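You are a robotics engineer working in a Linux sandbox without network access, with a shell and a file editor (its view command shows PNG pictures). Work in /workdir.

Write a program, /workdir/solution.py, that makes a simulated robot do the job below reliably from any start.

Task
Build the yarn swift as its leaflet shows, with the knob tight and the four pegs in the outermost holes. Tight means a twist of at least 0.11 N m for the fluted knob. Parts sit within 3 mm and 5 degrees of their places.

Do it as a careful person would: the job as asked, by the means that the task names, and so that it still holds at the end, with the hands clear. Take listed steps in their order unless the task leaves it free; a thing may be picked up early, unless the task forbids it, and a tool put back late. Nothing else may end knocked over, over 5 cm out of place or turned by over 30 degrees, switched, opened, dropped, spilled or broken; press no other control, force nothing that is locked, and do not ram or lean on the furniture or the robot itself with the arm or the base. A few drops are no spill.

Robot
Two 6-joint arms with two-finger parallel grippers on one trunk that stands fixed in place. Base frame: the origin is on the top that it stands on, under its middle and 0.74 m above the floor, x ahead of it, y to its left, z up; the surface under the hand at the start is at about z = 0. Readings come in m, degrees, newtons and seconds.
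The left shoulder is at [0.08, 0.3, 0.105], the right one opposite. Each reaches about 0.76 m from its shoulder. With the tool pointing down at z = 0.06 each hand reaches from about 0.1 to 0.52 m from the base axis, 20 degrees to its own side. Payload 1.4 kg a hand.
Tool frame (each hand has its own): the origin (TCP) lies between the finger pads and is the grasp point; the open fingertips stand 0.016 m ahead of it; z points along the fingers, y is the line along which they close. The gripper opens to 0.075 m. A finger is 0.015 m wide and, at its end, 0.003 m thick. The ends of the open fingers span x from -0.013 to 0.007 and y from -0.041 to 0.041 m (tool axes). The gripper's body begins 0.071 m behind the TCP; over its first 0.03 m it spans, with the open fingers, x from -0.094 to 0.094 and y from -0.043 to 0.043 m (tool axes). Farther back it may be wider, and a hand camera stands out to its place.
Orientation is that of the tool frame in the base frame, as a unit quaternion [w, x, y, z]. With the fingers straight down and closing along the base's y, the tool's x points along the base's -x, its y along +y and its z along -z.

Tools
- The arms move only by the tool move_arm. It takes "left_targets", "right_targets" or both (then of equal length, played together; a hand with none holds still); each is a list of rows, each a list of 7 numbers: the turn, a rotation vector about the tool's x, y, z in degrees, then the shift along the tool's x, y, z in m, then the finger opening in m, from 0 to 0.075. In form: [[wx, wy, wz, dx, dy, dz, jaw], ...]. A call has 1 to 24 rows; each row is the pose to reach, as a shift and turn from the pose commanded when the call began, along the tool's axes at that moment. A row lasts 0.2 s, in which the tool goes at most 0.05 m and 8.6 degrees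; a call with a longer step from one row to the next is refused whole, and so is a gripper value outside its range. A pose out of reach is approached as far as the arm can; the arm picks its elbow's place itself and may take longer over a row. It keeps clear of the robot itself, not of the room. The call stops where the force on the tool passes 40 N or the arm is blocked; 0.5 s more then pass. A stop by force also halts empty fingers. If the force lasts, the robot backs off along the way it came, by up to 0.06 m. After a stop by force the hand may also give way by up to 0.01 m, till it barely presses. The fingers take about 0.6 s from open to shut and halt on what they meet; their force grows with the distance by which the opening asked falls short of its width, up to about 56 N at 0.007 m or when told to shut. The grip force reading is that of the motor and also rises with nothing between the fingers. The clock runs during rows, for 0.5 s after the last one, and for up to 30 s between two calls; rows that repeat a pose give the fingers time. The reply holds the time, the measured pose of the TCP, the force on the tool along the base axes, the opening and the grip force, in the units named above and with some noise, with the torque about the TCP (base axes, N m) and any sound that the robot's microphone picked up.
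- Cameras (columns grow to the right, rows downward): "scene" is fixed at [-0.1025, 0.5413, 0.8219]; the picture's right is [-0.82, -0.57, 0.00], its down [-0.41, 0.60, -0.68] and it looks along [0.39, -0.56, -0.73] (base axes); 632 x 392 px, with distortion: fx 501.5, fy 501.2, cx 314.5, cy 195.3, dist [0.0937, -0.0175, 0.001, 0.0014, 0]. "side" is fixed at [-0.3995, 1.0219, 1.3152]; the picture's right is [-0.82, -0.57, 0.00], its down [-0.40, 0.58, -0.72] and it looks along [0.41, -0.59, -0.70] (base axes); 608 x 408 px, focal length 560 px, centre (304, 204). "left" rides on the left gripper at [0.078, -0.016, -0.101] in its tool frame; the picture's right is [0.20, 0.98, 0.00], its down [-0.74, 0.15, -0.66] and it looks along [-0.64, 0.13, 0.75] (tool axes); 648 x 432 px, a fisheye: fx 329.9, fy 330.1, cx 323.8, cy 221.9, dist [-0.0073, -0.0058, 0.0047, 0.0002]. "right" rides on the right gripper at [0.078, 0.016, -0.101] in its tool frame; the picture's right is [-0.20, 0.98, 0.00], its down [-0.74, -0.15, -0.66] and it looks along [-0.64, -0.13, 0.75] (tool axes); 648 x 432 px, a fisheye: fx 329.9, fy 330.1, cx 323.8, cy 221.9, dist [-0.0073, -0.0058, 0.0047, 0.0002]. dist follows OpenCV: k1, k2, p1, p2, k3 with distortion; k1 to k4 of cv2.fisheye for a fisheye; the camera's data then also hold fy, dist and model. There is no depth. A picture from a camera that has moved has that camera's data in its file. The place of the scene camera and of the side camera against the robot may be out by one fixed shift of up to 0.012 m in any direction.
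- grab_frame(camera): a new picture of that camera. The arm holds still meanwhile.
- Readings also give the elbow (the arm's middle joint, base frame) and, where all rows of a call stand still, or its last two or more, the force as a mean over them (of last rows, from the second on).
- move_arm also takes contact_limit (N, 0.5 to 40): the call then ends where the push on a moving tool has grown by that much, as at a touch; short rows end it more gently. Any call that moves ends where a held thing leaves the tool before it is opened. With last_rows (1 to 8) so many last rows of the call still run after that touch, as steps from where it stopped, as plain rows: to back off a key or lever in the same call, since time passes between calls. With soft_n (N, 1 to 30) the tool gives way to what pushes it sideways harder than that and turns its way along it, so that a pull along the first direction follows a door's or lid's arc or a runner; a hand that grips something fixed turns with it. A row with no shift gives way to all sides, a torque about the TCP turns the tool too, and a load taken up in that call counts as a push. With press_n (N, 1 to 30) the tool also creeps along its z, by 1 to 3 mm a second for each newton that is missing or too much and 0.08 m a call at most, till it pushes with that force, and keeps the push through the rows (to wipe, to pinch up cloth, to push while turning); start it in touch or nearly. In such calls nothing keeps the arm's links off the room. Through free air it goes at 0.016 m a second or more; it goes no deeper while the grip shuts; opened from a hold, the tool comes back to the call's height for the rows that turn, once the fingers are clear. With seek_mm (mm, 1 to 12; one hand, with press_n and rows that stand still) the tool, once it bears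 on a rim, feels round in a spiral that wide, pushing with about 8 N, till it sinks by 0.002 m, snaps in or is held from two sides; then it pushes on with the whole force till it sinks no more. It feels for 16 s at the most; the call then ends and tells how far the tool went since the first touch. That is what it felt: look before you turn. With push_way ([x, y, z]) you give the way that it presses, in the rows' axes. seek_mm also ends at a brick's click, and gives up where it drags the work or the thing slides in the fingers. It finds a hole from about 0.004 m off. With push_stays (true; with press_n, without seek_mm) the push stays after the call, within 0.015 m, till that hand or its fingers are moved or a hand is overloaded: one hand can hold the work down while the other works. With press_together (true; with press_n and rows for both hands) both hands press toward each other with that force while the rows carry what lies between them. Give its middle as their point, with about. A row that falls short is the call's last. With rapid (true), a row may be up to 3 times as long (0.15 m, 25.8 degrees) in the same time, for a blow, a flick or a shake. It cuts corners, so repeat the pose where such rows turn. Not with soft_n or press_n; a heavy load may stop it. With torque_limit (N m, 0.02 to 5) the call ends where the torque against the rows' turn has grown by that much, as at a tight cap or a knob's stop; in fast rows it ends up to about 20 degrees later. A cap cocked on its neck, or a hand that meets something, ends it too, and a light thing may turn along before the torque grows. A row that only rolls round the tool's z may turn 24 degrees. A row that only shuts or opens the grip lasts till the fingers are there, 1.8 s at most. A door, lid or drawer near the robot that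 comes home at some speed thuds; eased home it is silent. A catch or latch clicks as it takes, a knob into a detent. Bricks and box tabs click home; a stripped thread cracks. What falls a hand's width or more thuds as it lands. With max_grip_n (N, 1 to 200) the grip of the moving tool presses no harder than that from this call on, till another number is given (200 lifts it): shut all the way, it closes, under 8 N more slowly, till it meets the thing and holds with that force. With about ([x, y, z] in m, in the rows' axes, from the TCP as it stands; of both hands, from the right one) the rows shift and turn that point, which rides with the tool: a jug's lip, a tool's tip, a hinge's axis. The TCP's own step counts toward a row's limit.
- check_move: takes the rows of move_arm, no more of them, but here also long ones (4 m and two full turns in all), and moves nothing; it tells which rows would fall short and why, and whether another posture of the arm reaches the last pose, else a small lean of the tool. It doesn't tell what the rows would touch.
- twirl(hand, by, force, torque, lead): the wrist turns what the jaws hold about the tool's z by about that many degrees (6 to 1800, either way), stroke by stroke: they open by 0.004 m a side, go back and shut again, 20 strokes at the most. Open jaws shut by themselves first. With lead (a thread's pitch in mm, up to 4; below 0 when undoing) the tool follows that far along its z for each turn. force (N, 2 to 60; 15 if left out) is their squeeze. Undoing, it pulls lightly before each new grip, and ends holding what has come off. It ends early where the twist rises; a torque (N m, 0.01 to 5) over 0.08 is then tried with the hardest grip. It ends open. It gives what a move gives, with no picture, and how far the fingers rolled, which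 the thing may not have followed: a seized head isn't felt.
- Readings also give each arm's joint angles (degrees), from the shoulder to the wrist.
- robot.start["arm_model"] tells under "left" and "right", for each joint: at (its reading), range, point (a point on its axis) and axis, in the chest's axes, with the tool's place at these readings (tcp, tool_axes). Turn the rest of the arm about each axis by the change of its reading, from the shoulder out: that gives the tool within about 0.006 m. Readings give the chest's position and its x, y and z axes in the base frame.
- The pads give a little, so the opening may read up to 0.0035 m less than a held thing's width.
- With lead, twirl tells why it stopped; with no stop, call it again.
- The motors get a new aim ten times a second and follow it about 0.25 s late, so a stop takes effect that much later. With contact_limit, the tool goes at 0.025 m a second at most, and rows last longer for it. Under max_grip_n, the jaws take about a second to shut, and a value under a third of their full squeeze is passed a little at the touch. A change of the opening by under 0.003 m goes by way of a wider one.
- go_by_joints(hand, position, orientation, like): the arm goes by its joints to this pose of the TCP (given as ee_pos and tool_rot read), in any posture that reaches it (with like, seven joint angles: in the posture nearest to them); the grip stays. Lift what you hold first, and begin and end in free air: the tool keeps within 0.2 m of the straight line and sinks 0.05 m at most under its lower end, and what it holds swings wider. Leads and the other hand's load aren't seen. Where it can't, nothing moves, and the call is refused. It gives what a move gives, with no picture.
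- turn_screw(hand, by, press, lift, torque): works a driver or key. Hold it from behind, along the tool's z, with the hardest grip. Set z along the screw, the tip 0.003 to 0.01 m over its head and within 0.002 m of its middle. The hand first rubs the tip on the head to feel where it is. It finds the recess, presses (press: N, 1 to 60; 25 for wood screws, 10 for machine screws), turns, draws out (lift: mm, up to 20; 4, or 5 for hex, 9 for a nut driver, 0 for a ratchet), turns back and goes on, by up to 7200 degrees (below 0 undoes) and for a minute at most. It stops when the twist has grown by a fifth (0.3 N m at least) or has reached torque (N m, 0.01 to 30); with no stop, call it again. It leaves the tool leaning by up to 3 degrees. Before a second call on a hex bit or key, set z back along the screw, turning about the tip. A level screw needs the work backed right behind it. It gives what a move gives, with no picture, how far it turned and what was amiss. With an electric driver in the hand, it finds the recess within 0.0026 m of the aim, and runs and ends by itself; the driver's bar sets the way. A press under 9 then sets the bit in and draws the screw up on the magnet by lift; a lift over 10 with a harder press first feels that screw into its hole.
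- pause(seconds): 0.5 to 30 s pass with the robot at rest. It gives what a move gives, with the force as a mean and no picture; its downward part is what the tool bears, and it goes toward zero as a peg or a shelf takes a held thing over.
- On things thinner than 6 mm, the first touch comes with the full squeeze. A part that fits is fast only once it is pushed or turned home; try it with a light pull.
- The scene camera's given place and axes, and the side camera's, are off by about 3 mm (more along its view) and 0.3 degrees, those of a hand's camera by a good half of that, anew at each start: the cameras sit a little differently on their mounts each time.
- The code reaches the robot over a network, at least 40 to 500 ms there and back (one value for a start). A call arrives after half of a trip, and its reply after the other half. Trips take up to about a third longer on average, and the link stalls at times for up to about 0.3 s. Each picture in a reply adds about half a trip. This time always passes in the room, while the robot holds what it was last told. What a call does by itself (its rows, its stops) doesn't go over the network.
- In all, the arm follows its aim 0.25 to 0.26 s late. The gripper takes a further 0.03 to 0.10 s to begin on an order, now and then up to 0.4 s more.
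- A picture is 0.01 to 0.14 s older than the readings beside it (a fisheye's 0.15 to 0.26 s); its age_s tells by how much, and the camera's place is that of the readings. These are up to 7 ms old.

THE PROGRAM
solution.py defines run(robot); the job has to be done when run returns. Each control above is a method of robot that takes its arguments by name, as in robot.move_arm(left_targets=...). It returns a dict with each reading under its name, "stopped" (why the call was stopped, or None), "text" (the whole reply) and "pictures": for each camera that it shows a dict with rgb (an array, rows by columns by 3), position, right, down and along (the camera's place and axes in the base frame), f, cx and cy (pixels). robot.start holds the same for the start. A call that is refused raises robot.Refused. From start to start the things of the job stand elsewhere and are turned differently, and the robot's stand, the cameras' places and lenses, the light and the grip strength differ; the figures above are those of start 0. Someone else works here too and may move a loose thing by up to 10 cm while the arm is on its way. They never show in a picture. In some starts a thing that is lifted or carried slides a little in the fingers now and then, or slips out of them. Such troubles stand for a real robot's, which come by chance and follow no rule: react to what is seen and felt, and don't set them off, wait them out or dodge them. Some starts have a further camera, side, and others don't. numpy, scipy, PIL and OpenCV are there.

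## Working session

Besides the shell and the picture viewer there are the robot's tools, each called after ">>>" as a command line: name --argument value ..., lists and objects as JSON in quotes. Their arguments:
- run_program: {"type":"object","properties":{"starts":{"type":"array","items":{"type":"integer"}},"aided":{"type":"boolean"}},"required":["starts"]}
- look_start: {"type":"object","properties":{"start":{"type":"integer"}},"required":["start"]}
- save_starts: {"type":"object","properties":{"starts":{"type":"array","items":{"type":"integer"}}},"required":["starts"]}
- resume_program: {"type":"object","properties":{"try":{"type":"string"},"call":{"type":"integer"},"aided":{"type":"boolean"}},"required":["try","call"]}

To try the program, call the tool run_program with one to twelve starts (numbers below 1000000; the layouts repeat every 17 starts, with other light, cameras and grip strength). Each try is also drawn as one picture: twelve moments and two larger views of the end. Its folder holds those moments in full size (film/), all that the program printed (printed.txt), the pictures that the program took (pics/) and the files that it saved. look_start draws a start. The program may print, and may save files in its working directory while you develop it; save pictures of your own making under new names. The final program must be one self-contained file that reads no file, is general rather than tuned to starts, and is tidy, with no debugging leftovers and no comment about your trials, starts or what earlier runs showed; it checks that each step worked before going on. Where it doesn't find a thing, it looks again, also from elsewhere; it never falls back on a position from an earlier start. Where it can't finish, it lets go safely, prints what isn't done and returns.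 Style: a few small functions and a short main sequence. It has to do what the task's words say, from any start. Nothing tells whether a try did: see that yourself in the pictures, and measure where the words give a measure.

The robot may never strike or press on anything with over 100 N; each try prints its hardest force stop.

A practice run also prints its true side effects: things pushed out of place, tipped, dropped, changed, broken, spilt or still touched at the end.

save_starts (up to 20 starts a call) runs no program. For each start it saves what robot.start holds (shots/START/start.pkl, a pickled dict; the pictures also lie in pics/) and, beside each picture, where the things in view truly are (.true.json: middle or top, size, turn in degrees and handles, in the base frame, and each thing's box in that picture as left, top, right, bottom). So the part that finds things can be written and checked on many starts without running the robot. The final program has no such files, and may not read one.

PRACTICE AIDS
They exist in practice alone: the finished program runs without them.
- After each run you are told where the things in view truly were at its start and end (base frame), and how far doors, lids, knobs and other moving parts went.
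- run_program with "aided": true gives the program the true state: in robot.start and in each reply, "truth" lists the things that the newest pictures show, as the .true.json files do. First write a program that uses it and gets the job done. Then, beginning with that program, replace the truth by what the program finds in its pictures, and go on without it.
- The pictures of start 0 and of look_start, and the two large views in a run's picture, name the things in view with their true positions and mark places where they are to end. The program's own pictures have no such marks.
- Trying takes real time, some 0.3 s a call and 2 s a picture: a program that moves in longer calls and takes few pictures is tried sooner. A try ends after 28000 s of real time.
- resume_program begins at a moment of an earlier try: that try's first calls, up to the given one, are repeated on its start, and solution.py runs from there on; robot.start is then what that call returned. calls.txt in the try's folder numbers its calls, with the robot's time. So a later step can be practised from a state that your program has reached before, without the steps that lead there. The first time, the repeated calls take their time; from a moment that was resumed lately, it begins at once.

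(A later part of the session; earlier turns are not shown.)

```bash
cd /workdir; cat dev/src/20_filter.py; cat dev/src/30_vision.py
```

```text
# ---------------------------------------------------------------- what is known about the poses

def spread(x=0.0, y=0.0, z=0.0, rx=0.0, ry=0.0, rz=0.0):
    """Standard deviations of a pose along and about its own axes, given in mm and degrees."""
    return np.array([x / 1000, y / 1000, z / 1000, rx, ry, rz])


class Belief:
    """An error-state Kalman filter over a tree of frames."""

    SIZE = 6 * 32

    def __init__(self):
        self.frames, self.covariance = [], np.zeros((self.SIZE, self.SIZE))

    def save(self):
        return self.covariance.copy(), [(frame.parent, frame.offset) for frame in self.frames]

    def restore(self, saved, correction=None):
        self.covariance = saved[0].copy()
        for frame, (parent, offset) in zip(self.frames, saved[1]):
            frame.parent, frame.offset = parent, offset
            if correction is not None and correction[frame.rows].any():
                frame.offset = offset @ from_twist(correction[frame.rows])

    def posterior(self, information):
        covariance = np.linalg.solve(np.eye(self.SIZE) + self.covariance @ information, self.covariance)
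        return (covariance + covariance.T) / 2

    def observe(self, frame, reference, pose, deviation):
        """Takes in that the frame has this pose in the reference; a deviation of 0 leaves it open."""
        weight = np.where(deviation > 0, 1 / np.maximum(deviation, 1e-9) ** 2, 0)
        rows = inv(adjoint(frame.pose)) @ (frame.jacobian() - reference.jacobian())
        miss = to_twist(inv(frame.pose) @ reference.pose @ pose)
        self.covariance = self.posterior(rows.T * weight @ rows)
        self.restore(self.save(), self.covariance @ (rows.T * weight @ miss))


class Frame:
    """A pose in the tree: that of its parent, then a given step, then an uncertain offset."""

    def __init__(self, belief, parent, given=np.eye(4), deviation=spread()):
        self.belief, self.given, self.doubt = belief, given, deviation
        self.rows = slice(6 * len(belief.frames), 6 * len(belief.frames) + 6)
        belief.frames.append(self)
        self.reset(parent, np.eye(4), deviation)

    @property
    def pose(self):
        step = self.given @ self.offset
        return self.parent.pose @ step if self.parent else step

    def jacobian(self):
        matrix = self.parent.jacobian() if self.parent else np.zeros((6, Belief.SIZE))
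        matrix[:, self.rows] = adjoint(self.pose)
        return matrix

    def rides_on(self, other):
        return self is other or (self.parent is not None and self.parent.rides_on(other))

    def reset(self, parent, offset, deviation):
        self.parent, self.offset = parent, offset
        self.loosen(deviation, keep=0.0)

    def loosen(self, deviation, keep=1.0):
        covariance = self.belief.covariance
        covariance[self.rows] *= keep
        covariance[:, self.rows] *= keep
        covariance[self.rows, self.rows] += np.diag(deviation ** 2)

    def attach(self, parent):
        """Changes the parent and keeps the pose and all that is known about it."""
        change = np.eye(Belief.SIZE)
        change[self.rows] = inv(adjoint(self.pose)) @ (self.jacobian() - parent.jacobian())
        self.belief.covariance = change @ self.belief.covariance @ change.T
        self.offset, self.parent = inv(parent.pose) @ self.pose, parent


class Part(Frame):
    """A part of the kit. It has no parent as long as its place is not known."""

    def __init__(self, belief, kind):
        super().__init__(belief, None)
        self.kind, self.shapes = kind, SHAPES[kind]
        self.solids = [shape for shape in self.shapes if isinstance(shape, Solid)]


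class Arm:
    """The model of one robot arm, with the errors of its base, its joints and its camera."""

    PLAY = spread(0.7, 0.7, 0.7, 0.2, 0.2, 0.2)

    def __init__(self, table, name, start):
        belief, self.name, self.side = table.belief, name, 1 if name == "left" else -1
        self.stand = shift(0.06, 0.3 * self.side, 0.105)
        self.base = link = Frame(belief, table, self.stand, spread(13, 6, 7, 0.5, 1, 0.4))
        self.links = []
        for (_, axis), error in zip(LINKS, (0.5, 0.7, 0.8, 3, 2, 2.5)):
            link = Frame(belief, link, deviation=error * np.eye(6)[3 + axis])
            self.links.append(link)
        self.tool = Frame(belief, link, FLANGE, self.PLAY)
        tool = self.read_tool(start)
        self.mount = inv(tool) @ camera_pose(start["pictures"][name])
        self.camera = Frame(belief, self.tool, self.mount, spread(1.5, 1.5, 1.5, 0.25, 0.25, 0.25))
        self.joints = joints_for(inv(self.stand) @ tool)
        self.first_tool = tool
        self.anchor()

    def anchor(self):
        """The first reading of the fingertips is true to some millimetres."""
        self.take(self.first_tool)
        self.base.belief.observe(self.tool, self.base.parent, self.first_tool, spread(4, 4, 4))

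    def read_tool(self, reply):
        w, x, y, z = reply[self.name + "_tool_rot"]
        return pose_of(reply[self.name + "_ee_pos"], Rotation.from_quat([x, y, z, w]).as_matrix())

    def take(self, read_tool):
        """Follows a reading. The farther the arm has gone, the less is known of its play."""
        joints = joints_for(inv(self.stand) @ read_tool)
        keep = 0.99 * np.exp(-norm(joints - self.joints) / 25)
        self.joints = joints
        for frame, (link, axis), angle in zip(self.links, LINKS, joints):
            frame.given = link @ turn(axis, angle)
        self.tool.offset = from_twist(keep * to_twist(self.tool.offset))
        self.tool.loosen(np.sqrt(1 - keep ** 2) * self.PLAY, keep)

    def errors(self):
        return np.array([to_twist(frame.offset)[3 + axis] for frame, (_, axis) in zip(self.links, LINKS)])

    def readings_at(self, tools):
        """What the joints read when the tool truly has these poses."""
        return joints_for(inv(self.base.pose) @ tools @ inv(self.tool.offset)) - self.errors()


def camera_pose(picture):
    axes = np.array([picture["right"], picture["down"], picture["along"]]).T
    return pose_of(picture["position"], Rotation.from_matrix(axes).as_matrix())


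# ---------------------------------------------------------------- pictures

BLEED = 0.6  # pixels by which blur carries an edge to its dark side, for each unit of contrast
FINGER = np.array([[6, 0, 16], [-7, 0, 16], [6, 3, 16], [-7, 3, 16], [6, 0, -66], [6, 30, -50],
                   [6, 30, -66], [-55, 0, -52], [-55, 30, -66], [-55, 0, -66]]) / 1000


def sample(image, pixels):
    pixels = np.float32(pixels)
    return cv2.remap(image, pixels[..., 0], pixels[..., 1], cv2.INTER_LINEAR)


def likeness(colour, tones):
    """How well pixels fit a colour. Tones are red - green, green - blue and green, as logarithms
    and with those of the table taken off."""
    red, yellow, light = np.moveaxis(tones, -1, 0)
    warm = red + yellow
    if colour == "table":
        return ramp(abs(warm), 0.14, 0.07) * ramp(light, -1.0, -0.7)
    if colour == "black":
        return ramp(light, -0.5, -0.8) * ramp(warm, 0.55, 0.4)
    if colour == "white":
        return ramp(light, -0.35, 0.0) * ramp(warm, 0.06, 0.14) * ramp(warm, 0.55, 0.4)
    if colour == "red":
        return ramp(red - yellow, 0.3, 0.6)
    wood = ramp(warm, 0.3, 0.5) * ramp(red - yellow, 0.5, 0.3)
    return wood * (ramp(light, -1.3, -0.8) if colour == "light wood" else ramp(light, -0.1, -0.45))


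class View:
    """A picture of a hand camera."""

    def __init__(self, arm, picture, jaw, earlier=None):
        self.arm, self.read_tool = arm, camera_pose(picture) @ inv(arm.mount)
        self.focal, self.centre = [picture["f"], picture["fy"]], [picture["cx"], picture["cy"]]
        self.distortion = np.r_[picture["dist"][::-1], 1]
        rgb = cv2.GaussianBlur(np.float32(picture["rgb"]), (0, 0), 0.7)
        self.clear = self.clear_area(rgb, jaw)
        red, green, blue = np.moveaxis(np.log(rgb + 8), -1, 0)
        tones = np.stack([red - green, green - blue, green], -1)
        self.table = self.table_tone(tones, earlier)
        self.tones = tones - self.table

    def pixels(self, points):
        """Projects points that are given in the camera's axes."""
        radius = np.hypot(points[..., 0], points[..., 1]) + 1e-12
        angle = np.arctan2(radius, points[..., 2])
        scale = angle * np.polyval(self.distortion, np.minimum(angle, 1.4) ** 2) / radius
        return points[..., :2] * scale[..., None] * self.focal + self.centre

    def clear_area(self, rgb, jaw):
        """Where neither the gripper nor the rim of the lens is in the way."""
        height, width = rgb.shape[:2]
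        rows, columns = np.mgrid[:height, :width]
        clear = np.uint8(np.hypot(columns - self.centre[0], rows - self.centre[1]) < 0.54 * width)
        clear[int(0.75 * height):, int(0.17 * width):int(0.83 * width)] = 0
        for side in (1, -1):
            finger = (FINGER + [0, jaw / 2, 0]) * [1, side, 1]
            corners = self.pixels(apply(inv(self.arm.mount @ self.arm.camera.offset), finger))
            cv2.fillConvexPoly(clear, cv2.convexHull(np.int32(corners)), 0)
        return np.float32(cv2.erode(clear, np.ones((11, 11)), borderValue=0))

    def table_tone(self, tones, earlier):
        """The table is the bluest large surface. Its hue stays, its brightness follows the exposure."""
        tones = cv2.blur(tones, (5, 5))[::4, ::4][self.clear[::4, ::4] > 0]
        tones = tones[tones[:, 2] > np.log(60)]
        warm = tones[:, 0] + tones[:, 1]
        if earlier is None:
            return np.median(tones[warm < np.percentile(warm, 8) + 0.1], 0)
        table = tones[abs(warm - earlier[0] - earlier[1]) < 0.06]
        return np.float32([*earlier[:2], np.median(table[:, 2])]) if len(table) > 300 else earlier

    def recall(self):
        """Sets the arm's model to the moment of this picture and gives the camera's pose."""
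        self.arm.take(self.read_tool)
        return self.arm.camera.pose


class Trace:
    """The visible points of one outline, and where the picture has edges near them."""

    def __init__(self, view, camera, part, shape):
        self.view, self.part, self.shape = view, part, shape
        pose = part.pose
        points = apply(pose, shape.outline(origin(inv(pose) @ camera)))
        pixels = view.pixels(apply(inv(camera), points))
        tangent = np.roll(pixels, -1, 0) - np.roll(pixels, 1, 0)
        length = norm(tangent, axis=1) + 1e-9
        self.points, self.pixels = points, pixels
        self.normals = tangent[:, ::-1] * [1, -1] / length[:, None]
        spaced = np.diff(np.cumsum(length) // 6, prepend=-1) > 0
        self.select(spaced & (sample(view.clear, pixels[None])[0] > 0.99))

    def select(self, chosen):
        self.points, self.pixels, self.normals = self.points[chosen], self.pixels[chosen], self.normals[chosen]

    def linearise(self, camera):
        """How each point moves across the outline, in pixels, with a twist of its part."""
        nudged = self.view.pixels(apply(inv(camera), self.points + 1e-5 * np.eye(3)[:, None]))
        slope = np.einsum("kni,ni->nk", nudged - self.pixels, self.normals) / 1e-5
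        self.slopes = np.hstack([slope, np.radians(np.cross(self.points, slope))])
        self.jacobian = self.part.jacobian() - self.view.arm.camera.jacobian()

    def search(self, covariance, widest, narrowing):
        """Finds the best edge across the outline at each point, within what the belief allows."""
        doubt = np.einsum("ni,ij,nj->n", self.slopes, self.jacobian @ covariance @ self.jacobian.T, self.slopes)
        self.window = np.clip(narrowing * np.minimum(2 * np.sqrt(abs(doubt)), widest), 1.5, None)
        steps = np.arange(-4 - int(1.5 * self.window.max()), 5 + int(1.5 * self.window.max()))
        across = self.pixels[:, None] + steps[:, None] * self.normals[:, None]
        sideways = self.normals[:, None, ::-1] * [1, -1]
        tones = sum(sample(self.view.tones, across + k * sideways) for k in (-1, 0, 1)) / 3
        contrast = norm((tones[:, 2:] - tones[:, :-2]) * [2, 2, 0.7], axis=2)
        fit = likeness(self.shape.colour, tones)
        strength = contrast[:, 1:-1] * fit[:, :-4] * (1 - 0.6 * fit[:, 4:])
        strength *= (contrast[:, 1:-1] >= contrast[:, :-2]) & (contrast[:, 1:-1] >= contrast[:, 2:])
        strength *= sample(self.view.clear, across[:, 2:-2])
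        best = np.argmax(np.sqrt(strength) * np.exp(-0.3 * (steps[2:-2] / self.window[:, None]) ** 2), 1)
        each = np.arange(len(best))
        before, peak, after = (contrast[each, best + k] for k in range(3))
        between = 0.5 * (before - after) / np.minimum(before - 2 * peak + after, -1e-6)
        bleed = BLEED * (tones[each, best + 4, 2] - tones[each, best, 2])
        self.misses = steps[best + 2] + np.clip(between, -0.5, 0.5) + bleed
        self.found = strength[each, best] > 0.09

    def evidence(self, step):
        """Information matrix and vector, with outliers and a common widening of the outline left out."""
        rest = self.misses - self.slopes @ (self.jacobian @ step)
        weight = self.found / (1 + (rest / (0.45 * self.window)) ** 2)
        weight /= (0.3 * self.window) ** 2 * max(1, len(rest) / 25)
        rows = np.hstack([self.slopes, self.misses[:, None]])
        mean = weight @ rows
        sums = rows.T * weight @ rows - np.outer(mean, mean) / (weight.sum() + 1 / 0.5 ** 2)
        return self.jacobian.T @ sums[:6, :6] @ self.jacobian, self.jacobian.T @ sums[:6, 6]

    def agrees(self):
        return self.found & (abs(self.misses) < 1.5)


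def visible_traces(view, parts, others):
    """The outlines of the parts, less what is hidden or lies before something of the same colour."""
    camera = view.arm.camera.pose
    traces = [Trace(view, camera, part, shape) for part in parts for shape in part.shapes if shape.colour]
    traces = [trace for trace in traces if len(trace.points)]
    if not traces:
        return []
    rays = np.vstack([trace.points for trace in traces]) - origin(camera)
    reach = norm(rays, axis=1)
    owner = np.repeat(np.arange(len(traces)), [len(trace.points) for trace in traces])
    visible = reach < 0.75
    for part in others:
        seen = inv(part.pose)
        for solid in part.solids:
            depth = solid.depth(origin(seen @ camera), rays / reach[:, None] @ seen[:3, :3].T)
            itself = [t.part is part and (t.shape is solid or isinstance(t.shape, Hole)) for t in traces]
            alike = [t.shape.colour == solid.colour and isinstance(t.shape, Solid) for t in traces]
            limit = np.where(np.array(alike)[owner], 10, reach - 0.003)
            visible &= np.array(itself)[owner] | (depth > limit)
    for k, trace in enumerate(traces):
        trace.select(visible[owner == k])
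    return [trace for trace in traces if len(trace.points) >= 4]


def fit_outlines(belief, view, parts, others, widest):
    """Corrects the belief till the outlines of the parts lie on the edges of the picture."""
    saved, correction, narrowing, fine_rounds = belief.save(), np.zeros(Belief.SIZE), 1.0, 0
    covariance, traces = belief.covariance, []
    while fine_rounds < 2:
        traces, step = visible_traces(view, parts, others), np.zeros(Belief.SIZE)
        if not traces:
            break
        for trace in traces:
            trace.linearise(view.arm.camera.pose)
            trace.search(belief.covariance, widest, narrowing)
        for _ in range(3):
            matrix, vector = map(sum, zip(*(trace.evidence(step) for trace in traces)))
            covariance = belief.posterior(matrix)
            step = covariance @ (vector + matrix @ correction) - correction
        correction += step
        belief.restore(saved, correction)
        narrowing *= 0.6
        fine_rounds += max(trace.window.max() for trace in traces) <= 2
    belief.covariance = covariance
    return traces


def support(traces):
    """How much of the outlines lies on edges, and how much should; long outlines count less."""
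    weights = np.array([min(len(trace.points), 40) for trace in traces])
    return np.array([weights @ [trace.agrees().mean() for trace in traces], weights.sum()])


def share(traces):
    agreeing, expected = support(traces)
    return agreeing / max(expected, 1)


def of_part(traces, part):
    return [trace for trace in traces if trace.part is part]


def doubtful(traces, least):
    return [part for part in {trace.part for trace in traces} if share(of_part(traces, part)) < least]


def digest(belief, view, parts, others):
    """Takes in a picture and gives the traces. Parts that are not where they should be have no say."""
    view.recall()
    before, fits = belief.save(), []
    for widest in (4, 40):
        belief.restore(before)
        traces = fit_outlines(belief, view, parts, others, widest)
        fits.append((support(traces)[0] - widest / 20, widest, traces, belief.save()))
        if not doubtful(traces, 0.7):
            break
    _, widest, traces, after = max(fits, key=lambda fit: fit[0])
    astray = doubtful(traces, 0.45)
    belief.restore(before if astray else after)
    if astray:
        traces = [trace for trace in traces if trace.part in astray]
        traces += fit_outlines(belief, view, [part for part in parts if part not in astray], others, widest)
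    return traces
```

```bash
cd /workdir; cat dev/src/40_search.py; cat dev/src/50_plan.py
```

```text
# ---------------------------------------------------------------- the table from above

CELL = 0.004
GRID_CORNER = np.array([-0.14, -0.9])
GRID = np.stack(np.mgrid[:235, :450], -1) * CELL + GRID_CORNER


def unexplained(view, parts):
    """Where the picture shows something else than the gripper and these parts."""
    camera, covered = view.recall(), np.zeros(view.clear.shape, np.uint8)
    for part in parts:
        seen = inv(camera) @ part.pose
        for solid in part.solids:
            points = apply(seen, solid.outline(origin(inv(seen))))
            if points[:, Z].min() > -0.05:
                cv2.fillPoly(covered, [np.int32(view.pixels(points))], 1)
    return view.clear * (1 - cv2.dilate(covered, np.ones((5, 5))))


def from_above(view, image, height):
    """The image laid out on the grid at a height, and the camera's distance from each cell."""
    points = apply(inv(view.recall()) @ shift(z=height), np.dstack([GRID, 0 * GRID[..., 0]]))
    return sample(image, view.pixels(points)), norm(points, axis=2)


def footprint(solid, yaw, widening):
    """A mask of the grid cells that a solid covers."""
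    size = int((solid.half.max() + widening) / CELL) + 1
    cells = np.dstack([*np.mgrid[-size:size + 1, -size:size + 1] * CELL, np.zeros((2 * size + 1,) * 2)])
    return np.float32(solid.distance(apply(turn(Z, -yaw), cells) * [1, 1, 0] + solid.middle) < widening)


def likely_places(part, views, known, count=8):
    """The poses on the table where the pictures have the part's colour in the part's shape."""
    solid = next(solid for solid in part.solids if solid.colour)
    total = np.zeros(GRID.shape[:2] + (3,), np.float32)
    for view in views:
        layers = np.dstack([likeness(solid.colour, view.tones), likeness("table", view.tones), view.clear])
        laid, distance = from_above(view, layers * unexplained(view, known)[..., None], solid.middle[Z])
        total += laid / distance[..., None] ** 3
    colour, table, _ = np.moveaxis(total / (total[..., 2:] + 0.5), -1, 0)
    yaws = np.arange(0, 180, 3) if solid.half[X] > solid.half[Y] else [0]
    scores = []
    for yaw in yaws:
        inside, around = footprint(solid, yaw, 0), footprint(solid, yaw, 0.02)
        around -= np.pad(inside, (len(around) - len(inside)) // 2)
        scores.append(cv2.filter2D(colour, -1, inside / inside.sum())
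                      + cv2.filter2D(table - colour, -1, 0.5 * around / around.sum()))
    best, places = np.max(scores, 0), []
    for _ in range(count):
        cell = np.unravel_index(np.argmax(best), best.shape)
        if best[cell] < 0.55:
            break
        places.append(shift(*GRID[cell]) @ turn(Z, yaws[np.argmax([score[cell] for score in scores])]))
        offsets = apply(inv(places[-1]), np.dstack([GRID, 0 * best]))
        best[(abs(offsets[..., :2]) < np.clip(solid.half[:2] * 0.5, 0.025, None)).all(-1)] = 0
    return places


class Room:
    """Walls and all else that is not part of the kit, as outlines at a few heights."""

    LEVELS = (0.0, 0.06, 0.12, np.inf)

    def __init__(self, views, parts):
        free, seen = np.zeros((3,) + GRID.shape[:2], bool), np.zeros(GRID.shape[:2], bool)
        for view in views:
            shown = unexplained(view, parts)
            layers = np.dstack([shown * likeness("table", view.tones), cv2.erode(shown, np.ones((5, 5)))])
            for k, height in enumerate(self.LEVELS[:-1]):
                laid, distance = from_above(view, layers, height)
                laid = (laid > 0.5) & (distance < 0.9)[..., None]
                free[k:] |= laid[..., 0]
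                seen |= laid[..., 1] & (k == 0)
        on_table, beyond_walls = self.extent(cv2.morphologyEx(np.uint8(free[0]), cv2.MORPH_OPEN, np.ones((7, 7))))
        by_the_robot = (GRID[..., X] < 0.13) & (abs(GRID[..., Y]) < 0.43)
        self.maps = []
        for level, least in zip(free, (3, 7, 7)):
            things = np.uint8(~level & seen & on_table & ~by_the_robot)
            taken = cv2.morphologyEx(things, cv2.MORPH_OPEN, np.ones((least, least))) | beyond_walls
            outside, inside = (cv2.distanceTransform(mask, cv2.DIST_L2, 5) for mask in (1 - taken, taken))
            self.maps.append((outside - inside) * CELL)

    @staticmethod
    def extent(table):
        """The table's area, and what lies beyond it on the sides where the robot does not stand."""
        hull = cv2.convexHull(cv2.findNonZero(table))
        corners, beyond = GRID[hull[:, 0, 1], hull[:, 0, 0]], np.zeros(table.shape, bool)
        for normal in ring(1, 180)[:, :2]:
            if normal[X] > -0.2:
                beyond |= GRID @ normal > (corners @ normal).max()
        return cv2.fillConvexPoly(0 * table, hull, 1) > 0, beyond

    def distance(self, points):
        cell = np.clip(np.int32((points[..., :2] - GRID_CORNER) / CELL + 0.5), 0, np.array(GRID.shape[:2]) - 1)
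        nearest = np.inf
        for outline, top in zip(self.maps, self.LEVELS[1:]):
            beside, above = outline[cell[..., X], cell[..., Y]], points[..., Z] - top
            gap = np.hypot(np.maximum(beside, 0), np.maximum(above, 0)) + np.minimum(np.maximum(beside, above), 0)
            nearest = np.minimum(nearest, gap)
        return nearest


class World:
    """The robot and the parts, as far as they are known."""

    LYING = spread(10, 10, 0.2, 0.1, 0.1, 3)

    def __init__(self, start):
        self.belief = Belief()
        self.table = Frame(self.belief, None)
        self.arms = [Arm(self.table, name, start) for name in ("left", "right")]
        kinds = ["foot", "lower arm", "upper arm", "block", "spacer", "washer", "knob"] + 4 * ["peg"]
        self.parts = [Part(self.belief, kind) for kind in kinds]
        self.foot, self.lower, self.upper, self.block, self.spacer, self.washer, self.knob = self.parts[:7]
        self.pegs = self.parts[7:]
        for peg, x in zip(self.pegs, BLOCK_HOLES):
            peg.reset(self.block, shift(x, 0, 0.009), spread(0.3, 0.3, 0.2, 0.7, 0.7))
        self.room = None

    def known(self):
        return [part for part in self.parts if part.rides_on(self.table)]

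    def try_place(self, part, pose, views, deviation):
        """Fits a part to the pictures, beginning at this pose; gives the share of its outline seen."""
        part.reset(self.table, pose, deviation + spread(rz=20 * (part is self.knob)))
        group, counts = [other for other in self.parts if other.rides_on(part)], np.zeros(2)
        for view in sorted(views, key=lambda view: norm(origin(view.recall()) - origin(pose))):
            counts += support(digest(self.belief, view, group, self.known()))
        return counts[0] / (counts[1] + 10)

    def find(self, part, views):
        """Looks for a part on the table in these pictures; tells whether it is there."""
        part.reset(None, np.eye(4), spread())
        saved, trials = self.belief.save(), []
        for pose in likely_places(part, views, self.known()):
            trials.append((self.try_place(part, pose, views, self.LYING), self.belief.save()))
            self.belief.restore(saved)
            if trials[-1][0] > 0.85:
                break
        self.debug = [(round(t[0], 2)) for t in trials]
        share, state = max(trials, key=lambda trial: trial[0], default=(0, saved))
        self.belief.restore(state if share > 0.55 else saved)
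        return share > 0.55

    def tell_arms_apart(self, views):
        """The middle hole of the lower arm lies deep, in its notch; that of the upper arm lies on top."""
        def score():
            votes = 0
            for view in views:
                view.recall()
                saved = self.belief.save()
                traces = fit_outlines(self.belief, view, [self.lower, self.upper], self.known(), 4)
                votes += sum(t.agrees().sum() for t in traces if t.shape in (self.lower.shapes[1], self.upper.shapes[1]))
                self.belief.restore(saved)
            return votes

        first = score()
        self.lower.offset, self.upper.offset = self.upper.offset, self.lower.offset
        second = score()
        self.debug = first, second
        if second < first:
            self.lower.offset, self.upper.offset = self.upper.offset, self.lower.offset

    def refit(self, views):
        """Fits everything anew to all pictures together."""
        for frame in self.belief.frames:
            if not isinstance(frame, Part):
                frame.loosen(frame.doubt, keep=0.0)
            elif frame.parent is self.table:
                frame.loosen(self.LYING, keep=0.0)
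        for arm in self.arms:
            arm.anchor()
        for view in views:
            digest(self.belief, view, self.known(), self.known())


# ---------------------------------------------------------------- free space and paths

FINGER_BALLS = np.array([[0, 1, 9, 6], [-3, 3, -2, 9], [-8, 6, -17, 13], [-8, 10, -38, 16],
                         [-30, 10, -36, 16], [-10, 12, -60, 18], [-42, 12, -58, 18]]) / 1000
HAND_BALLS = np.array([[x, y, -74, 24] for x in (-10, -44, -74) for y in (-22, 22)]
                      + [[-44, 0, -112, 40], [-44, 0, -160, 45], [35, 0, -112, 22]]) / 1000
LINK_BALLS = {1: np.array([[0, 0, z, 42] for z in (80, 140, 200, 264)]) / 1000,
              2: np.array([[x, 0, 60, 45] for x in (60, 120, 180, 245)]) / 1000,
              3: np.array([[40, 0, -20, 45], [66, 0, -74, 45]]) / 1000}
FIXTURES = [(shift(), drum(None, 0.052, 0, 0.045)), (shift(), drum(None, 0.03, 0, 1))] + [
    (shift(0.06, y), solid) for y in (0.3, -0.3)
    for solid in (Solid(None, 0.075, 0.2, 0, 0.02, 0.005), drum(None, 0.055, 0, 0.15))]
AMPLE = 0.025
METRES_PER_DEGREE = 0.002


def balls_of(part):
    """Balls that fill a part, as rows of centre and radius."""
    if part.kind == "peg":
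        return np.array([[0, 0, z, 0.008] for z in np.linspace(0.008, 0.115, 7)])
    length, width, height = part.solids[0].half
    if length > width:
        return np.array([[x, y, height, height] for x in np.linspace(-0.21, 0.21, 22) for y in (-0.007, 0.007)])
    return np.array([[x, y, 0.01, 0.01] for x, y, _ in ring(width - 0.01, 6)])


def moved(poses, balls):
    centres = apply(poses, balls[:, :3])
    return np.concatenate([centres, np.broadcast_to(balls[:, 3:], centres.shape[:-1] + (1,))], -1)


def robot_balls(arm, tools, jaw):
    """The balls of the hand and those of the other links, for these poses of the tool."""
    fingers = FINGER_BALLS + [0, jaw / 2, 0, 0]
    hand = np.vstack([fingers, fingers * [1, -1, 1, 1], HAND_BALLS, [*origin(arm.mount), 0.028]])
    links = link_poses(arm.readings_at(tools) + arm.errors())
    return moved(tools, hand), np.concatenate([moved(arm.base.pose @ links[k], balls)
                                               for k, balls in LINK_BALLS.items()], -2)


def gaps(these, those):
    """The least distance between two sets of balls."""
    squares = ((these[..., :, None, :3] - those[..., None, :, :3]) ** 2).sum(-1)
    return (np.sqrt(squares) - these[..., :, None, 3] - those[..., None, :, 3]).min((-1, -2))


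class Space:
    """What one arm has to keep clear of: all that rises above the floor, but for the skipped parts."""

    def __init__(self, world, arm, skip=(), floor=-1.0):
        self.arm, self.room, self.floor = arm, world.room, floor
        solids = FIXTURES + [(part.pose, solid) for part in world.known() for solid in part.solids
                             if not any(part.rides_on(other) for other in skip)]
        self.solids = []
        for pose, solid in solids:
            middle, half = apply(pose, [solid.middle])[0], abs(pose[:3, :3]) @ solid.half
            if middle[Z] + half[Z] > floor:
                self.solids.append((inv(pose), solid, middle - half, middle + half))
        other = next(other for other in world.arms if other is not arm)
        self.other = np.vstack(robot_balls(other, other.tool.pose, 0.0))

    def clearance(self, balls):
        """The least distance of each set of balls from all obstacles, up to what is ample."""
        flat = balls.reshape(-1, 4)
        centres, radii = flat[:, :3], flat[:, 3]
        nearest = self.room.distance(centres) if self.room else np.ones(len(flat))
        if self.floor < 0:
            nearest = np.minimum(nearest, centres[:, Z])
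        reach, height = radii + AMPLE, centres[:, Z] - radii - AMPLE
        for seen, solid, low, high in self.solids:
            near = np.flatnonzero(height < high[Z])
            near = near[(abs(centres[near, :2] - (low + high)[:2] / 2) < (high - low)[:2] / 2 + reach[near, None]).all(1)]
            nearest[near] = np.minimum(nearest[near], solid.distance(apply(seen, centres[near])))
        low, high = self.other[:, :3].min(0) - 0.045, self.other[:, :3].max(0) + 0.045
        near = np.flatnonzero(((centres > low - reach[:, None]) & (centres < high + reach[:, None])).all(1))
        nearest[near] = np.minimum(nearest[near], gaps(flat[near, None] * [1, 1, 1, 0], self.other))
        return np.minimum((nearest - radii).reshape(balls.shape[:-1]).min(-1), AMPLE)

    def margin(self, tools, jaw, load=None):
        """How far these tool poses are from a joint's limit or from touching something.
        The load is given as balls in the tool's axes."""
        joints = self.arm.readings_at(tools)
        spare = np.nan_to_num(np.minimum(joints - JOINT_LOW, JOINT_HIGH - joints).min(-1), nan=-60)
        margin = (spare - 1) * METRES_PER_DEGREE
        reached = spare > -5
        hand, links = robot_balls(self.arm, tools[reached], jaw)
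        own = gaps(hand[:, -1:], links[:, :3])
        if load is not None:
            load = moved(tools[reached], load)
            hand, own = np.concatenate([hand, load], 1), np.minimum(own, gaps(load, links[:, :4]))
        free = np.minimum(self.clearance(np.concatenate([hand, links[:, 2:]], 1)), own)
        margin[reached] = np.minimum(margin[reached], free)
        return margin


def posture_of(arm, tool):
    """Bearing, distance and height of the tool from the shoulder, and its heading, tilt and lean."""
    x, y, _ = origin(tool) - origin(arm.stand)
    heading, pitch, lean = Rotation.from_matrix((tool @ DOWN)[:3, :3]).as_euler("ZYX", degrees=True)
    bearing = angle_of(y, x)
    return np.array([bearing, np.hypot(x, y), origin(tool)[Z], wrap(heading - bearing), -pitch, lean])


def tool_at(arm, postures):
    bearing, distance, height, heading, tilt, lean = np.moveaxis(np.asarray(postures, float), -1, 0)
    return (shift(*origin(arm.stand)[:2]) @ turn(Z, bearing) @ shift(distance, 0, height)
            @ turn(Z, heading) @ turn(Y, -tilt) @ turn(X, lean) @ DOWN)


POSTURE_METRES = np.array([0.006, 1, 1, 0.003, 0.003, 0.003])


def between(corners, count):
    """Postures along the straight pieces from corner to corner."""
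    share = np.arange(1, count + 1)[:, None] / count
    pieces = corners[..., :-1, None, :] * (1 - share) + corners[..., 1:, None, :] * share
    return pieces.reshape(corners.shape[:-2] + (-1, 6))


def plan_path(space, start, goal, jaw, load=None):
    """The corners of a free path: straight, or else by two points that a random search improves."""
    arm, random = space.arm, np.random.default_rng(0)
    ends = np.array([posture_of(arm, start), posture_of(arm, goal)])
    at_ends = space.margin(np.array([start, goal]), jaw, load)

    def spare(corners, wanted):
        """The margin along a path, less what is wanted; near a cramped end less is wanted."""
        path = between(corners, 40)
        from_ends = norm((path[:, None] - ends) * POSTURE_METRES, axis=2)
        needed = np.minimum((at_ends - 0.002 + 0.1 * from_ends).min(1), wanted)
        return (space.margin(tool_at(arm, path), jaw, load) - needed).min()

    if spare(ends, 0.02) >= 0:
        return ends[1:]
    for attempt in range(4):
        mean = between(ends, 3)[:2] * [1, 0.8, 1, 1, 1, 1] + [0, 0, 0.03, 0, 0, 0]
        scatter = np.tile([20, 0.08, 0.05, 30, 8, 3], (2, 1)) * (1 + attempt / 2)
        elite = mean[None]
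        for generation in range(14):
            vias = np.vstack([elite, random.normal(mean, scatter, (100 if generation else 300, 2, 6))])
            vias[..., 1:3] = np.clip(vias[..., 1:3], (0.1, 0.03), (0.56, 0.3))
            vias[..., 4:] = np.clip(vias[..., 4:], (-10, -15), (35, 15))
            corners = np.insert(vias, [0, 2], ends, axis=1)
            lengths = norm(np.diff(corners, axis=1) * POSTURE_METRES, axis=2)
            lack = 1 - np.minimum(space.margin(tool_at(arm, between(corners, 10)), jaw, load) / AMPLE, 1)
            cost = (lengths.sum(1) + (lengths.repeat(10, 1) * lack ** 2).sum(1) + 2 * lack[:, :-1].max(1) ** 2)
            order = np.argsort(cost)[:12]
            elite = vias[order]
            mean, scatter = elite.mean(0), 0.4 * scatter + 0.7 * elite.std(0)
            wanted = 0.02 if generation < 6 else 0.012 if generation < 13 else 0.008 - 0.001 * attempt
            if generation > 1 and spare(corners[order[0]], wanted) >= 0:
                return corners[order[0], 1:]
    raise Trouble(f"the {arm.name} arm finds no free path")


# ---------------------------------------------------------------- grips and routes

class Handling:
    """How a kind of part is held: the grips on it, and the turns that leave it the same."""

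    def __init__(self, width, height, opening, lift, offsets=(0.0,), tilts=(10, 20, 0, 30), step=15):
        self.width, self.opening, self.lift = width, opening, lift
        self.grips = np.array([shift(x, 0, height) @ turn(Y, -tilt) @ DOWN for x in offsets for tilt in tilts])
        self.dislike = 0.001 * np.add.outer(2 * np.arange(len(offsets)), np.arange(len(tilts))).ravel()
        self.turns = turn(Z, np.arange(0, 360, step))


BAR = Handling(0.0337, 0.018, 0.06, 0.05, (0.032, -0.034, -0.048), (10, 0, 20, -10, 30, -20), 180)
HANDLING = {"lower arm": BAR, "upper arm": BAR,
            "spacer": Handling(0.0476, 0.018, 0.074, 0.05),
            "washer": Handling(0.0372, 0.0175, 0.064, 0.05),
            "knob": Handling(0.034, 0.02, 0.062, 0.05),
            "peg": Handling(0.0208, 0.115, 0.042, 0.035, tilts=(20, 15, 25, 10, 30))}
FEASIBLE = 0.003


class Seat:
    """A place for a part: its pose in a parent, and how high it hovers on the way in and out."""

    def __init__(self, parent, offset, rise):
        self.parent, self.offset, self.rise = parent, offset, rise

    @property
    def pose(self):
        return self.parent.pose @ self.offset


def rate(world, part, seats, arms=None, grips=None):
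    """Margins for taking a part from seats or putting it there, by arm, seat, grip and turn."""
    handling = HANDLING[part.kind]
    grips = handling.grips if grips is None else grips
    poses = np.array([seat.pose for seat in seats])
    tools = poses[:, None, None] @ handling.turns @ grips[:, None]
    raised = shift(z=np.array([seat.rise for seat in seats]))[:, None, None] @ tools
    skip = [part] + [other for other in [world.foot] if False]
    ratings = []
    for arm in arms or world.arms:
        space = Space(world, arm, skip, floor=origin(poses)[:, Z].min() + 0.003)
        space.solids = [entry for entry in space.solids
                        if entry[1] is not world.foot.solids[1] or seats[0].parent is not world.foot]
        margin = np.minimum(space.margin(tools, handling.opening), space.margin(raised, handling.opening))
        roll = np.nan_to_num(arm.readings_at(tools)[..., 5])
        ratings.append(np.minimum(margin, 0.02) - 0.001 * (roll / 90) ** 2)
    return np.array(ratings)
```

```bash
cd /workdir; cat solution.py; echo ------; cat dev/off.py; echo ------; cat dev/t_det.py; echo -----; cat dev/exp.py; ls /tmp/w*.pkl
```

```text
import numpy as np, cv2, pickle, os, time
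from scipy.spatial.transform import Rotation as Rot
np.set_printoptions(precision=4,suppress=True,linewidth=200)

def quat(q): return Rot.from_quat([q[1],q[2],q[3],q[0]]).as_matrix()
DOWN=np.diag([-1.,1,-1])
def Rz(a):
    c,s=np.cos(np.radians(a)),np.sin(np.radians(a)); return np.array([[c,-s,0],[s,c,0],[0,0,1]])
def Ry(a):
    c,s=np.cos(np.radians(a)),np.sin(np.radians(a)); return np.array([[c,0,s],[0,1,0],[-s,0,c]])
def Rx(a):
    c,s=np.cos(np.radians(a)),np.sin(np.radians(a)); return np.array([[1,0,0],[0,c,-s],[0,s,c]])
SIDE={'left':1,'right':-1}
def fk(name,a,links=False):
    p=np.array([0.06,0.3*SIDE[name],0.105]); R=Rz(a[0]); P=[p];A=[R[:,2]]
    p=p+R@[0.02,0,0]; R=R@Ry(a[1]); P.append(p);A.append(R[:,1])
    p=p+R@[0,0,0.264]; R=R@Ry(a[2]-90); P.append(p);A.append(R[:,1])
    p=p+R@[0.245,0,0.06]; R=R@Ry(a[3]-90); P.append(p);A.append(R[:,1])
    p=p+R@[0,0,-0.074]; P.append(p);A.append(R[:,0]); R=R@Rx(a[4])@DOWN@Rz(a[5]); P.append(p);A.append(R[:,2])
    p=p+R@[0.044,0,0.1662]
    return (p,R,np.array(P),np.array(A)) if links else (p,R)
def ik(name,p,R):
    W=p-R@[0.044,0,0.1662]-[0.06,0.3*SIDE[name],0.105]
    yaw=np.degrees(np.arctan2(W[1],W[0])); M=Rz(-yaw)@R; z=M[:,2]
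    b=np.degrees(np.arcsin(np.clip(z[1],-1,1))); pitch=np.degrees(np.arctan2(-z[0],-z[2]))
    C=(Ry(pitch)@Rx(b)@DOWN).T@M; c=np.degrees(np.arctan2(C[1,0],C[0,0]))
    v=np.array([np.hypot(W[0],W[1])-0.02,0,W[2]])+Ry(pitch)@[0,0,0.074]
    d=np.hypot(v[0],v[2]); L1,L2=0.264,np.hypot(0.245,0.06)
    cs=(d*d-L1*L1-L2*L2)/(2*L1*L2)
    if abs(cs)>1: return None
    e=np.arccos(cs); sh=np.degrees(np.arctan2(v[0],v[2])-np.arctan2(L2*np.sin(e),L1+L2*np.cos(e)))
    el=np.degrees(e+np.arctan2(0.06,0.245))
    return np.array([yaw,sh,el,pitch+180-sh-el,b,c])
LO=np.array([-148,-88,2,-88,-88,-118.]);HI=np.array([148,118,175,88,88,118.])
def margin(a): return -99 if a is None else min((a-LO).min(),(HI-a).min())
def joints(name,q):
    s=SIDE[name]; return np.array([-s*q[0],q[1],q[3],q[4],s*(q[5]-90),-s*q[6]])
LOG=[]
class Hand:
    def __init__(s,robot,name):
        s.robot,s.name=robot,name
        s.take(robot.start); s.cp,s.cR=s.p.copy(),s.R.copy(); s.jaw=0.075
    def take(s,r):
        s.r=r; s.p=np.array(r[s.name+'_ee_pos']); s.R=quat(r[s.name+'_tool_rot'])
        s.f=np.array(r[s.name+'_wrist_force']); s.w=r[s.name+'_gripper_width']; s.q=joints(s.name,r[s.name+'_joint angles'])
    def go(s,p=None,R=None,jaw=None,step=0.035,turn=7,hold=0,joint=False,quiet=False,**kw):
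        p=s.cp if p is None else np.array(p,float); R=s.cR if R is None else R
        if jaw is not None: s.jaw=jaw
        d=p-s.cp; w=Rot.from_matrix(s.cR.T@R).as_rotvec(degrees=True)
        n=max(1,int(np.ceil(max(np.linalg.norm(d)/step,np.linalg.norm(w)/turn))))
        if joint:
            a0,a1=ik(s.name,s.cp,s.cR),ik(s.name,p,R)
            while True:
                path=[fk(s.name,a0+(a1-a0)*i/n) for i in range(n+1)]
                if all(np.linalg.norm(u[0]-v[0])<step and Rot.from_matrix(u[1].T@v[1]).magnitude()<np.radians(turn) for u,v in zip(path,path[1:])): break
                n+=1
            path=path[1:]
        else: path=[(s.cp+d*(i+1)/n,s.cR@Rot.from_rotvec(w*(i+1)/n,degrees=True).as_matrix()) for i in range(n)]
        m=min(margin(ik(s.name,*x)) for x in path)
        if m<0: print('UNREACHABLE',p,m,ik(s.name,p,R)); return None
        path+=[path[-1]]*hold
        while path:
            part,path=path[:24],path[24:]
            rows=[[float(x) for x in [*Rot.from_matrix(s.cR.T@b).as_rotvec(degrees=True),*(s.cR.T@(a-s.cp)),s.jaw]] for a,b in part]
            r=s.robot.move_arm(**{s.name+'_targets':rows},**kw)
            s.cp,s.cR=part[-1]
            s.take(r)
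            LOG.append(('move',s.name,r,s.cp.copy(),s.cR.copy()))
            extra=[(k,v) for k,v in r.items() if k not in s.robot.start and k not in ('truth',) and 'joints allow' not in k]
            if r['stopped']: s.cp,s.cR=s.p.copy(),s.R.copy(); break
        if not quiet: print(s.name,'t',r['time_s'],'cmd',s.cp.round(4),'err',((s.p-s.cp)*1000).round(1),'dq',(ik(s.name,s.p,s.R)-ik(s.name,s.cp,s.cR)).round(2),'f',s.f,'w',s.w,'q',s.q,r['stopped'],extra)
        return r
def snap(robot,cam,tag=''):
    r=robot.grab_frame(camera=cam)
    LOG.append((tag,cam,r))
    return r
def dump(): pickle.dump(LOG,open('log.pkl','wb'))
def truth(r,name): return [t for t in r['truth'] if t['name']==name]
def polar(h,th,r,z,tilt,psi):
    s=SIDE[h.name]; a=np.radians(s*th)
    return np.array([0.06+r*np.cos(a),0.3*s+r*np.sin(a),z]),Rz(s*(th+psi))@Ry(-tilt)@DOWN
def run(robot):
    t0=time.time()
    H=[Hand(robot,n) for n in SIDE]
    for h in H:
        s=SIDE[h.name]; d=h.p[:2]-[0.06,0.3*s]; th=s*np.degrees(np.arctan2(d[1],d[0]))
        h.go(*polar(h,th,np.hypot(*d)-0.04,0.19,20,0),jaw=0,joint=True,quiet=True)
        h.go(*polar(h,th,0.17,0.21,20,0),joint=True,quiet=True)
        h.go(*polar(h,50,0.17,0.21,20,0),joint=True,quiet=True)
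    for h in H:
        for v in ((45,0.17,0.21,20,-10),(20,0.17,0.168,3,15),(-5,0.17,0.21,20,-15),(-30,0.17,0.168,3,15),(-55,0.17,0.21,20,15),(-80,0.17,0.168,3,-15)):
            h.go(*polar(h,*v),joint=True,quiet=True); snap(robot,h.name)
        h.go(*polar(h,50,0.17,0.21,20,0),joint=True,quiet=True)
    snap(robot,'scene')
    dump(); print('real',time.time()-t0)
------
import sys,glob,pickle,json,time
sys.path.insert(0,'/workdir/dev')
import numpy as np, cv2
from sol import *
from vis import save,grid,crop
from PIL import Image
np.set_printoptions(precision=4,suppress=True,linewidth=200)
KIND={'swift foot':'foot','thick spacer':'spacer','nylon washer':'washer','lower swift arm':'lower arm','upper swift arm':'upper arm','swift peg':'peg','fluted knob':'knob','peg block':'block'}
def survey_log(s):
    run=glob.glob(f'/workdir/runs/01[78]_start{s}')[0]
    L=pickle.load(open(run+'/log.pkl','rb'))
    start=pickle.load(open(f'/workdir/shots/{s%17}/start.pkl','rb'))
    pics=[(e[1],e[2]['pictures'][e[1]]) for e in L if e[0]!='move' and e[1]!='scene']
    T=[]
    for e in L:
        for t in e[2].get('truth') or []:
            if not any(t['name']==o['name'] and np.hypot(*(np.array(t['centre'])-o['centre'])[:2])<0.005 for o in T): T.append(t)
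    return start,pics,T
def true_pose(t):
    k=KIND.get(t['name'])
    return shift(*t['centre'][:2],t['foot_top_z'][0])@turn(Z,t['yaw']+(90 if k=='block' else 0))
def draw(view,rgb,traces,k=2):
    im=cv2.resize(rgb,None,fx=k,fy=k,interpolation=cv2.INTER_CUBIC)
    im[cv2.resize(view.clear,None,fx=k,fy=k)<0.5]//=2
    for t in traces:
        for u,a,f in zip(t.pixels,t.agrees(),t.found):
            cv2.circle(im,tuple(int(v) for v in np.round(((u+0.5)*k-0.5)*8)),8 if k>1 else 5,(0,255,0) if a else (255,255,0) if f else (255,0,0),-1,cv2.LINE_AA,3)
    return im
------
import sys; sys.path.insert(0,'/workdir/dev')
from off import *
def build(s,verbose=True):
    start,pics,T=survey_log(s); W=World(start); arms={a.name:a for a in W.arms}; tone={}; V=[]; t0=time.time()
    for i,(n,p) in enumerate(pics):
        if i==6: continue
        v=View(arms[n],p,0,tone.get(n)); tone[n]=v.table; V.append(v)
    out=[]
    for p in W.parts[:7]:
        ok=W.find(p,V); out.append(f"{p.kind[:5]}{'' if ok else ' FAIL'} {[float(x) for x in W.debug]}")
    t1=time.time()
    W.refit(V); W.tell_arms_apart(V); out.append(str(tuple(map(int,W.debug)))); W.refit(V)
    err=[]
    for p in W.parts[:7]:
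        t=[t for t in T if KIND.get(t['name'])==p.kind]
        if t: err.append(((origin(p.pose)-origin(true_pose(t[0])))[:2]*1000).round(0).astype(int).tolist())
    t2=time.time(); W.room=Room(V,W.known())
    if verbose: print(s,' '.join(out),'\n   ',err,np.round([t1-t0,t2-t1,time.time()-t2],1),flush=True)
    return W,V,T
def roomim(W):
    im=np.full(GRID.shape[:2]+(3,),230,np.uint8)
    for m,c in zip(W.room.maps,((150,200,150),(200,160,80),(120,60,60))): im[m<0]=c
    for p in W.known():
        for so in p.solids: im[so.distance(apply(inv(p.pose),np.dstack([GRID,0*GRID[...,0]]))*[1,1,0]+so.middle)<0]=(0,0,200)
    return im[::-1,::-1].copy()
if __name__=='__main__':
    ims=[]
    for s in eval(sys.argv[1]):
        W,V,T=build(s); im=roomim(W); cv2.putText(im,str(s%17),(5,25),0,0.9,(0,0,0),2); ims.append(im)
        pickle.dump(W,open(f'/tmp/w{s%17}.pkl','wb'))
    save(sys.argv[2],grid(ims,3))
-----
def rv(v): return Rot.from_rotvec(v).as_matrix()
def true_pose(n,p,R):
    x=np.array(CAL[n]); p,R=fk(n,ik(n,p,R)+np.degrees(x[:6])); b=np.array([0.06,0.3*SIDE[n],0.105]); B=rv(x[9:12])
    return b+B@(p-b)+x[6:9],B@R
def read_pose(n,p,R):
    x=np.array(CAL[n]); b=np.array([0.06,0.3*SIDE[n],0.105]); B=rv(x[9:12])
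    return fk(n,ik(n,b+B.T@(np.array(p)-x[6:9]-b),B.T@R)-np.degrees(x[:6]))
class H(Hand):
    off=np.zeros(3)
    def tp(s): return true_pose(s.name,s.p,s.R)
    def to(s,p,R=None,fix=0,tag='',**kw):
        if R is not None: s.TR=R
        s.Tp=np.array(p,float)
        a,b=read_pose(s.name,s.Tp,s.TR)
        if kw.get('joint'): s.off=np.zeros(3)
        r=s.go(a+s.off,b,quiet=True,**kw)
        for i in range(fix):
            e=a-s.p
            if np.linalg.norm(e[:2])<0.0005: break
            s.off=s.off+e*0.8; r=s.go(a+s.off,b,quiet=True)
        s.show(tag,r); return r
    def show(s,tag,r=None):
        if r is not None: s.take(r)
        p,R=s.tp()
        print(f"{tag:8s}",s.name[0],'t %.1f'%s.r['time_s'],'true',(p*1000).round(1),'err',((p-s.Tp)*1000).round(1),Rot.from_matrix(R@s.TR.T).as_rotvec(degrees=True).round(1),'f',s.f,'tq',s.r[s.name+'_wrist_torque'],'w',s.w,s.r[s.name+'_grip_force'],(s.r['stopped'] or '')[:90],[(k,v) for k,v in s.r.items() if 'sound' in k or 'heard' in k])
    def az(s,p): return np.degrees(np.arctan2(p[1]-0.3*SIDE[s.name],p[0]-0.06))
def tool(az,tilt=0): return Rz(az)@Ry(-tilt)@DOWN
def see(robot,cams,names):
    for c in cams:
        r=snap(robot,c)
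        for t in r.get('truth',[]):
            if any(n in t['name'] for n in names): print('   ',c,t['name'],t['centre'],'yaw',t['yaw'],'tilt',t['tilt'],t['foot_top_z'],{k:v for k,v in t.items() if k not in('name','centre','yaw','tilt','foot_top_z','size','box')})
/tmp/w0.pkl
/tmp/w1.pkl
/tmp/w10.pkl
/tmp/w11.pkl
/tmp/w12.pkl
/tmp/w13.pkl
/tmp/w14.pkl
/tmp/w15.pkl
/tmp/w16.pkl
/tmp/w2.pkl
/tmp/w3.pkl
/tmp/w4.pkl
/tmp/w5.pkl
/tmp/w6.pkl
/tmp/w7.pkl
/tmp/w8.pkl
/tmp/w9.pkl
```

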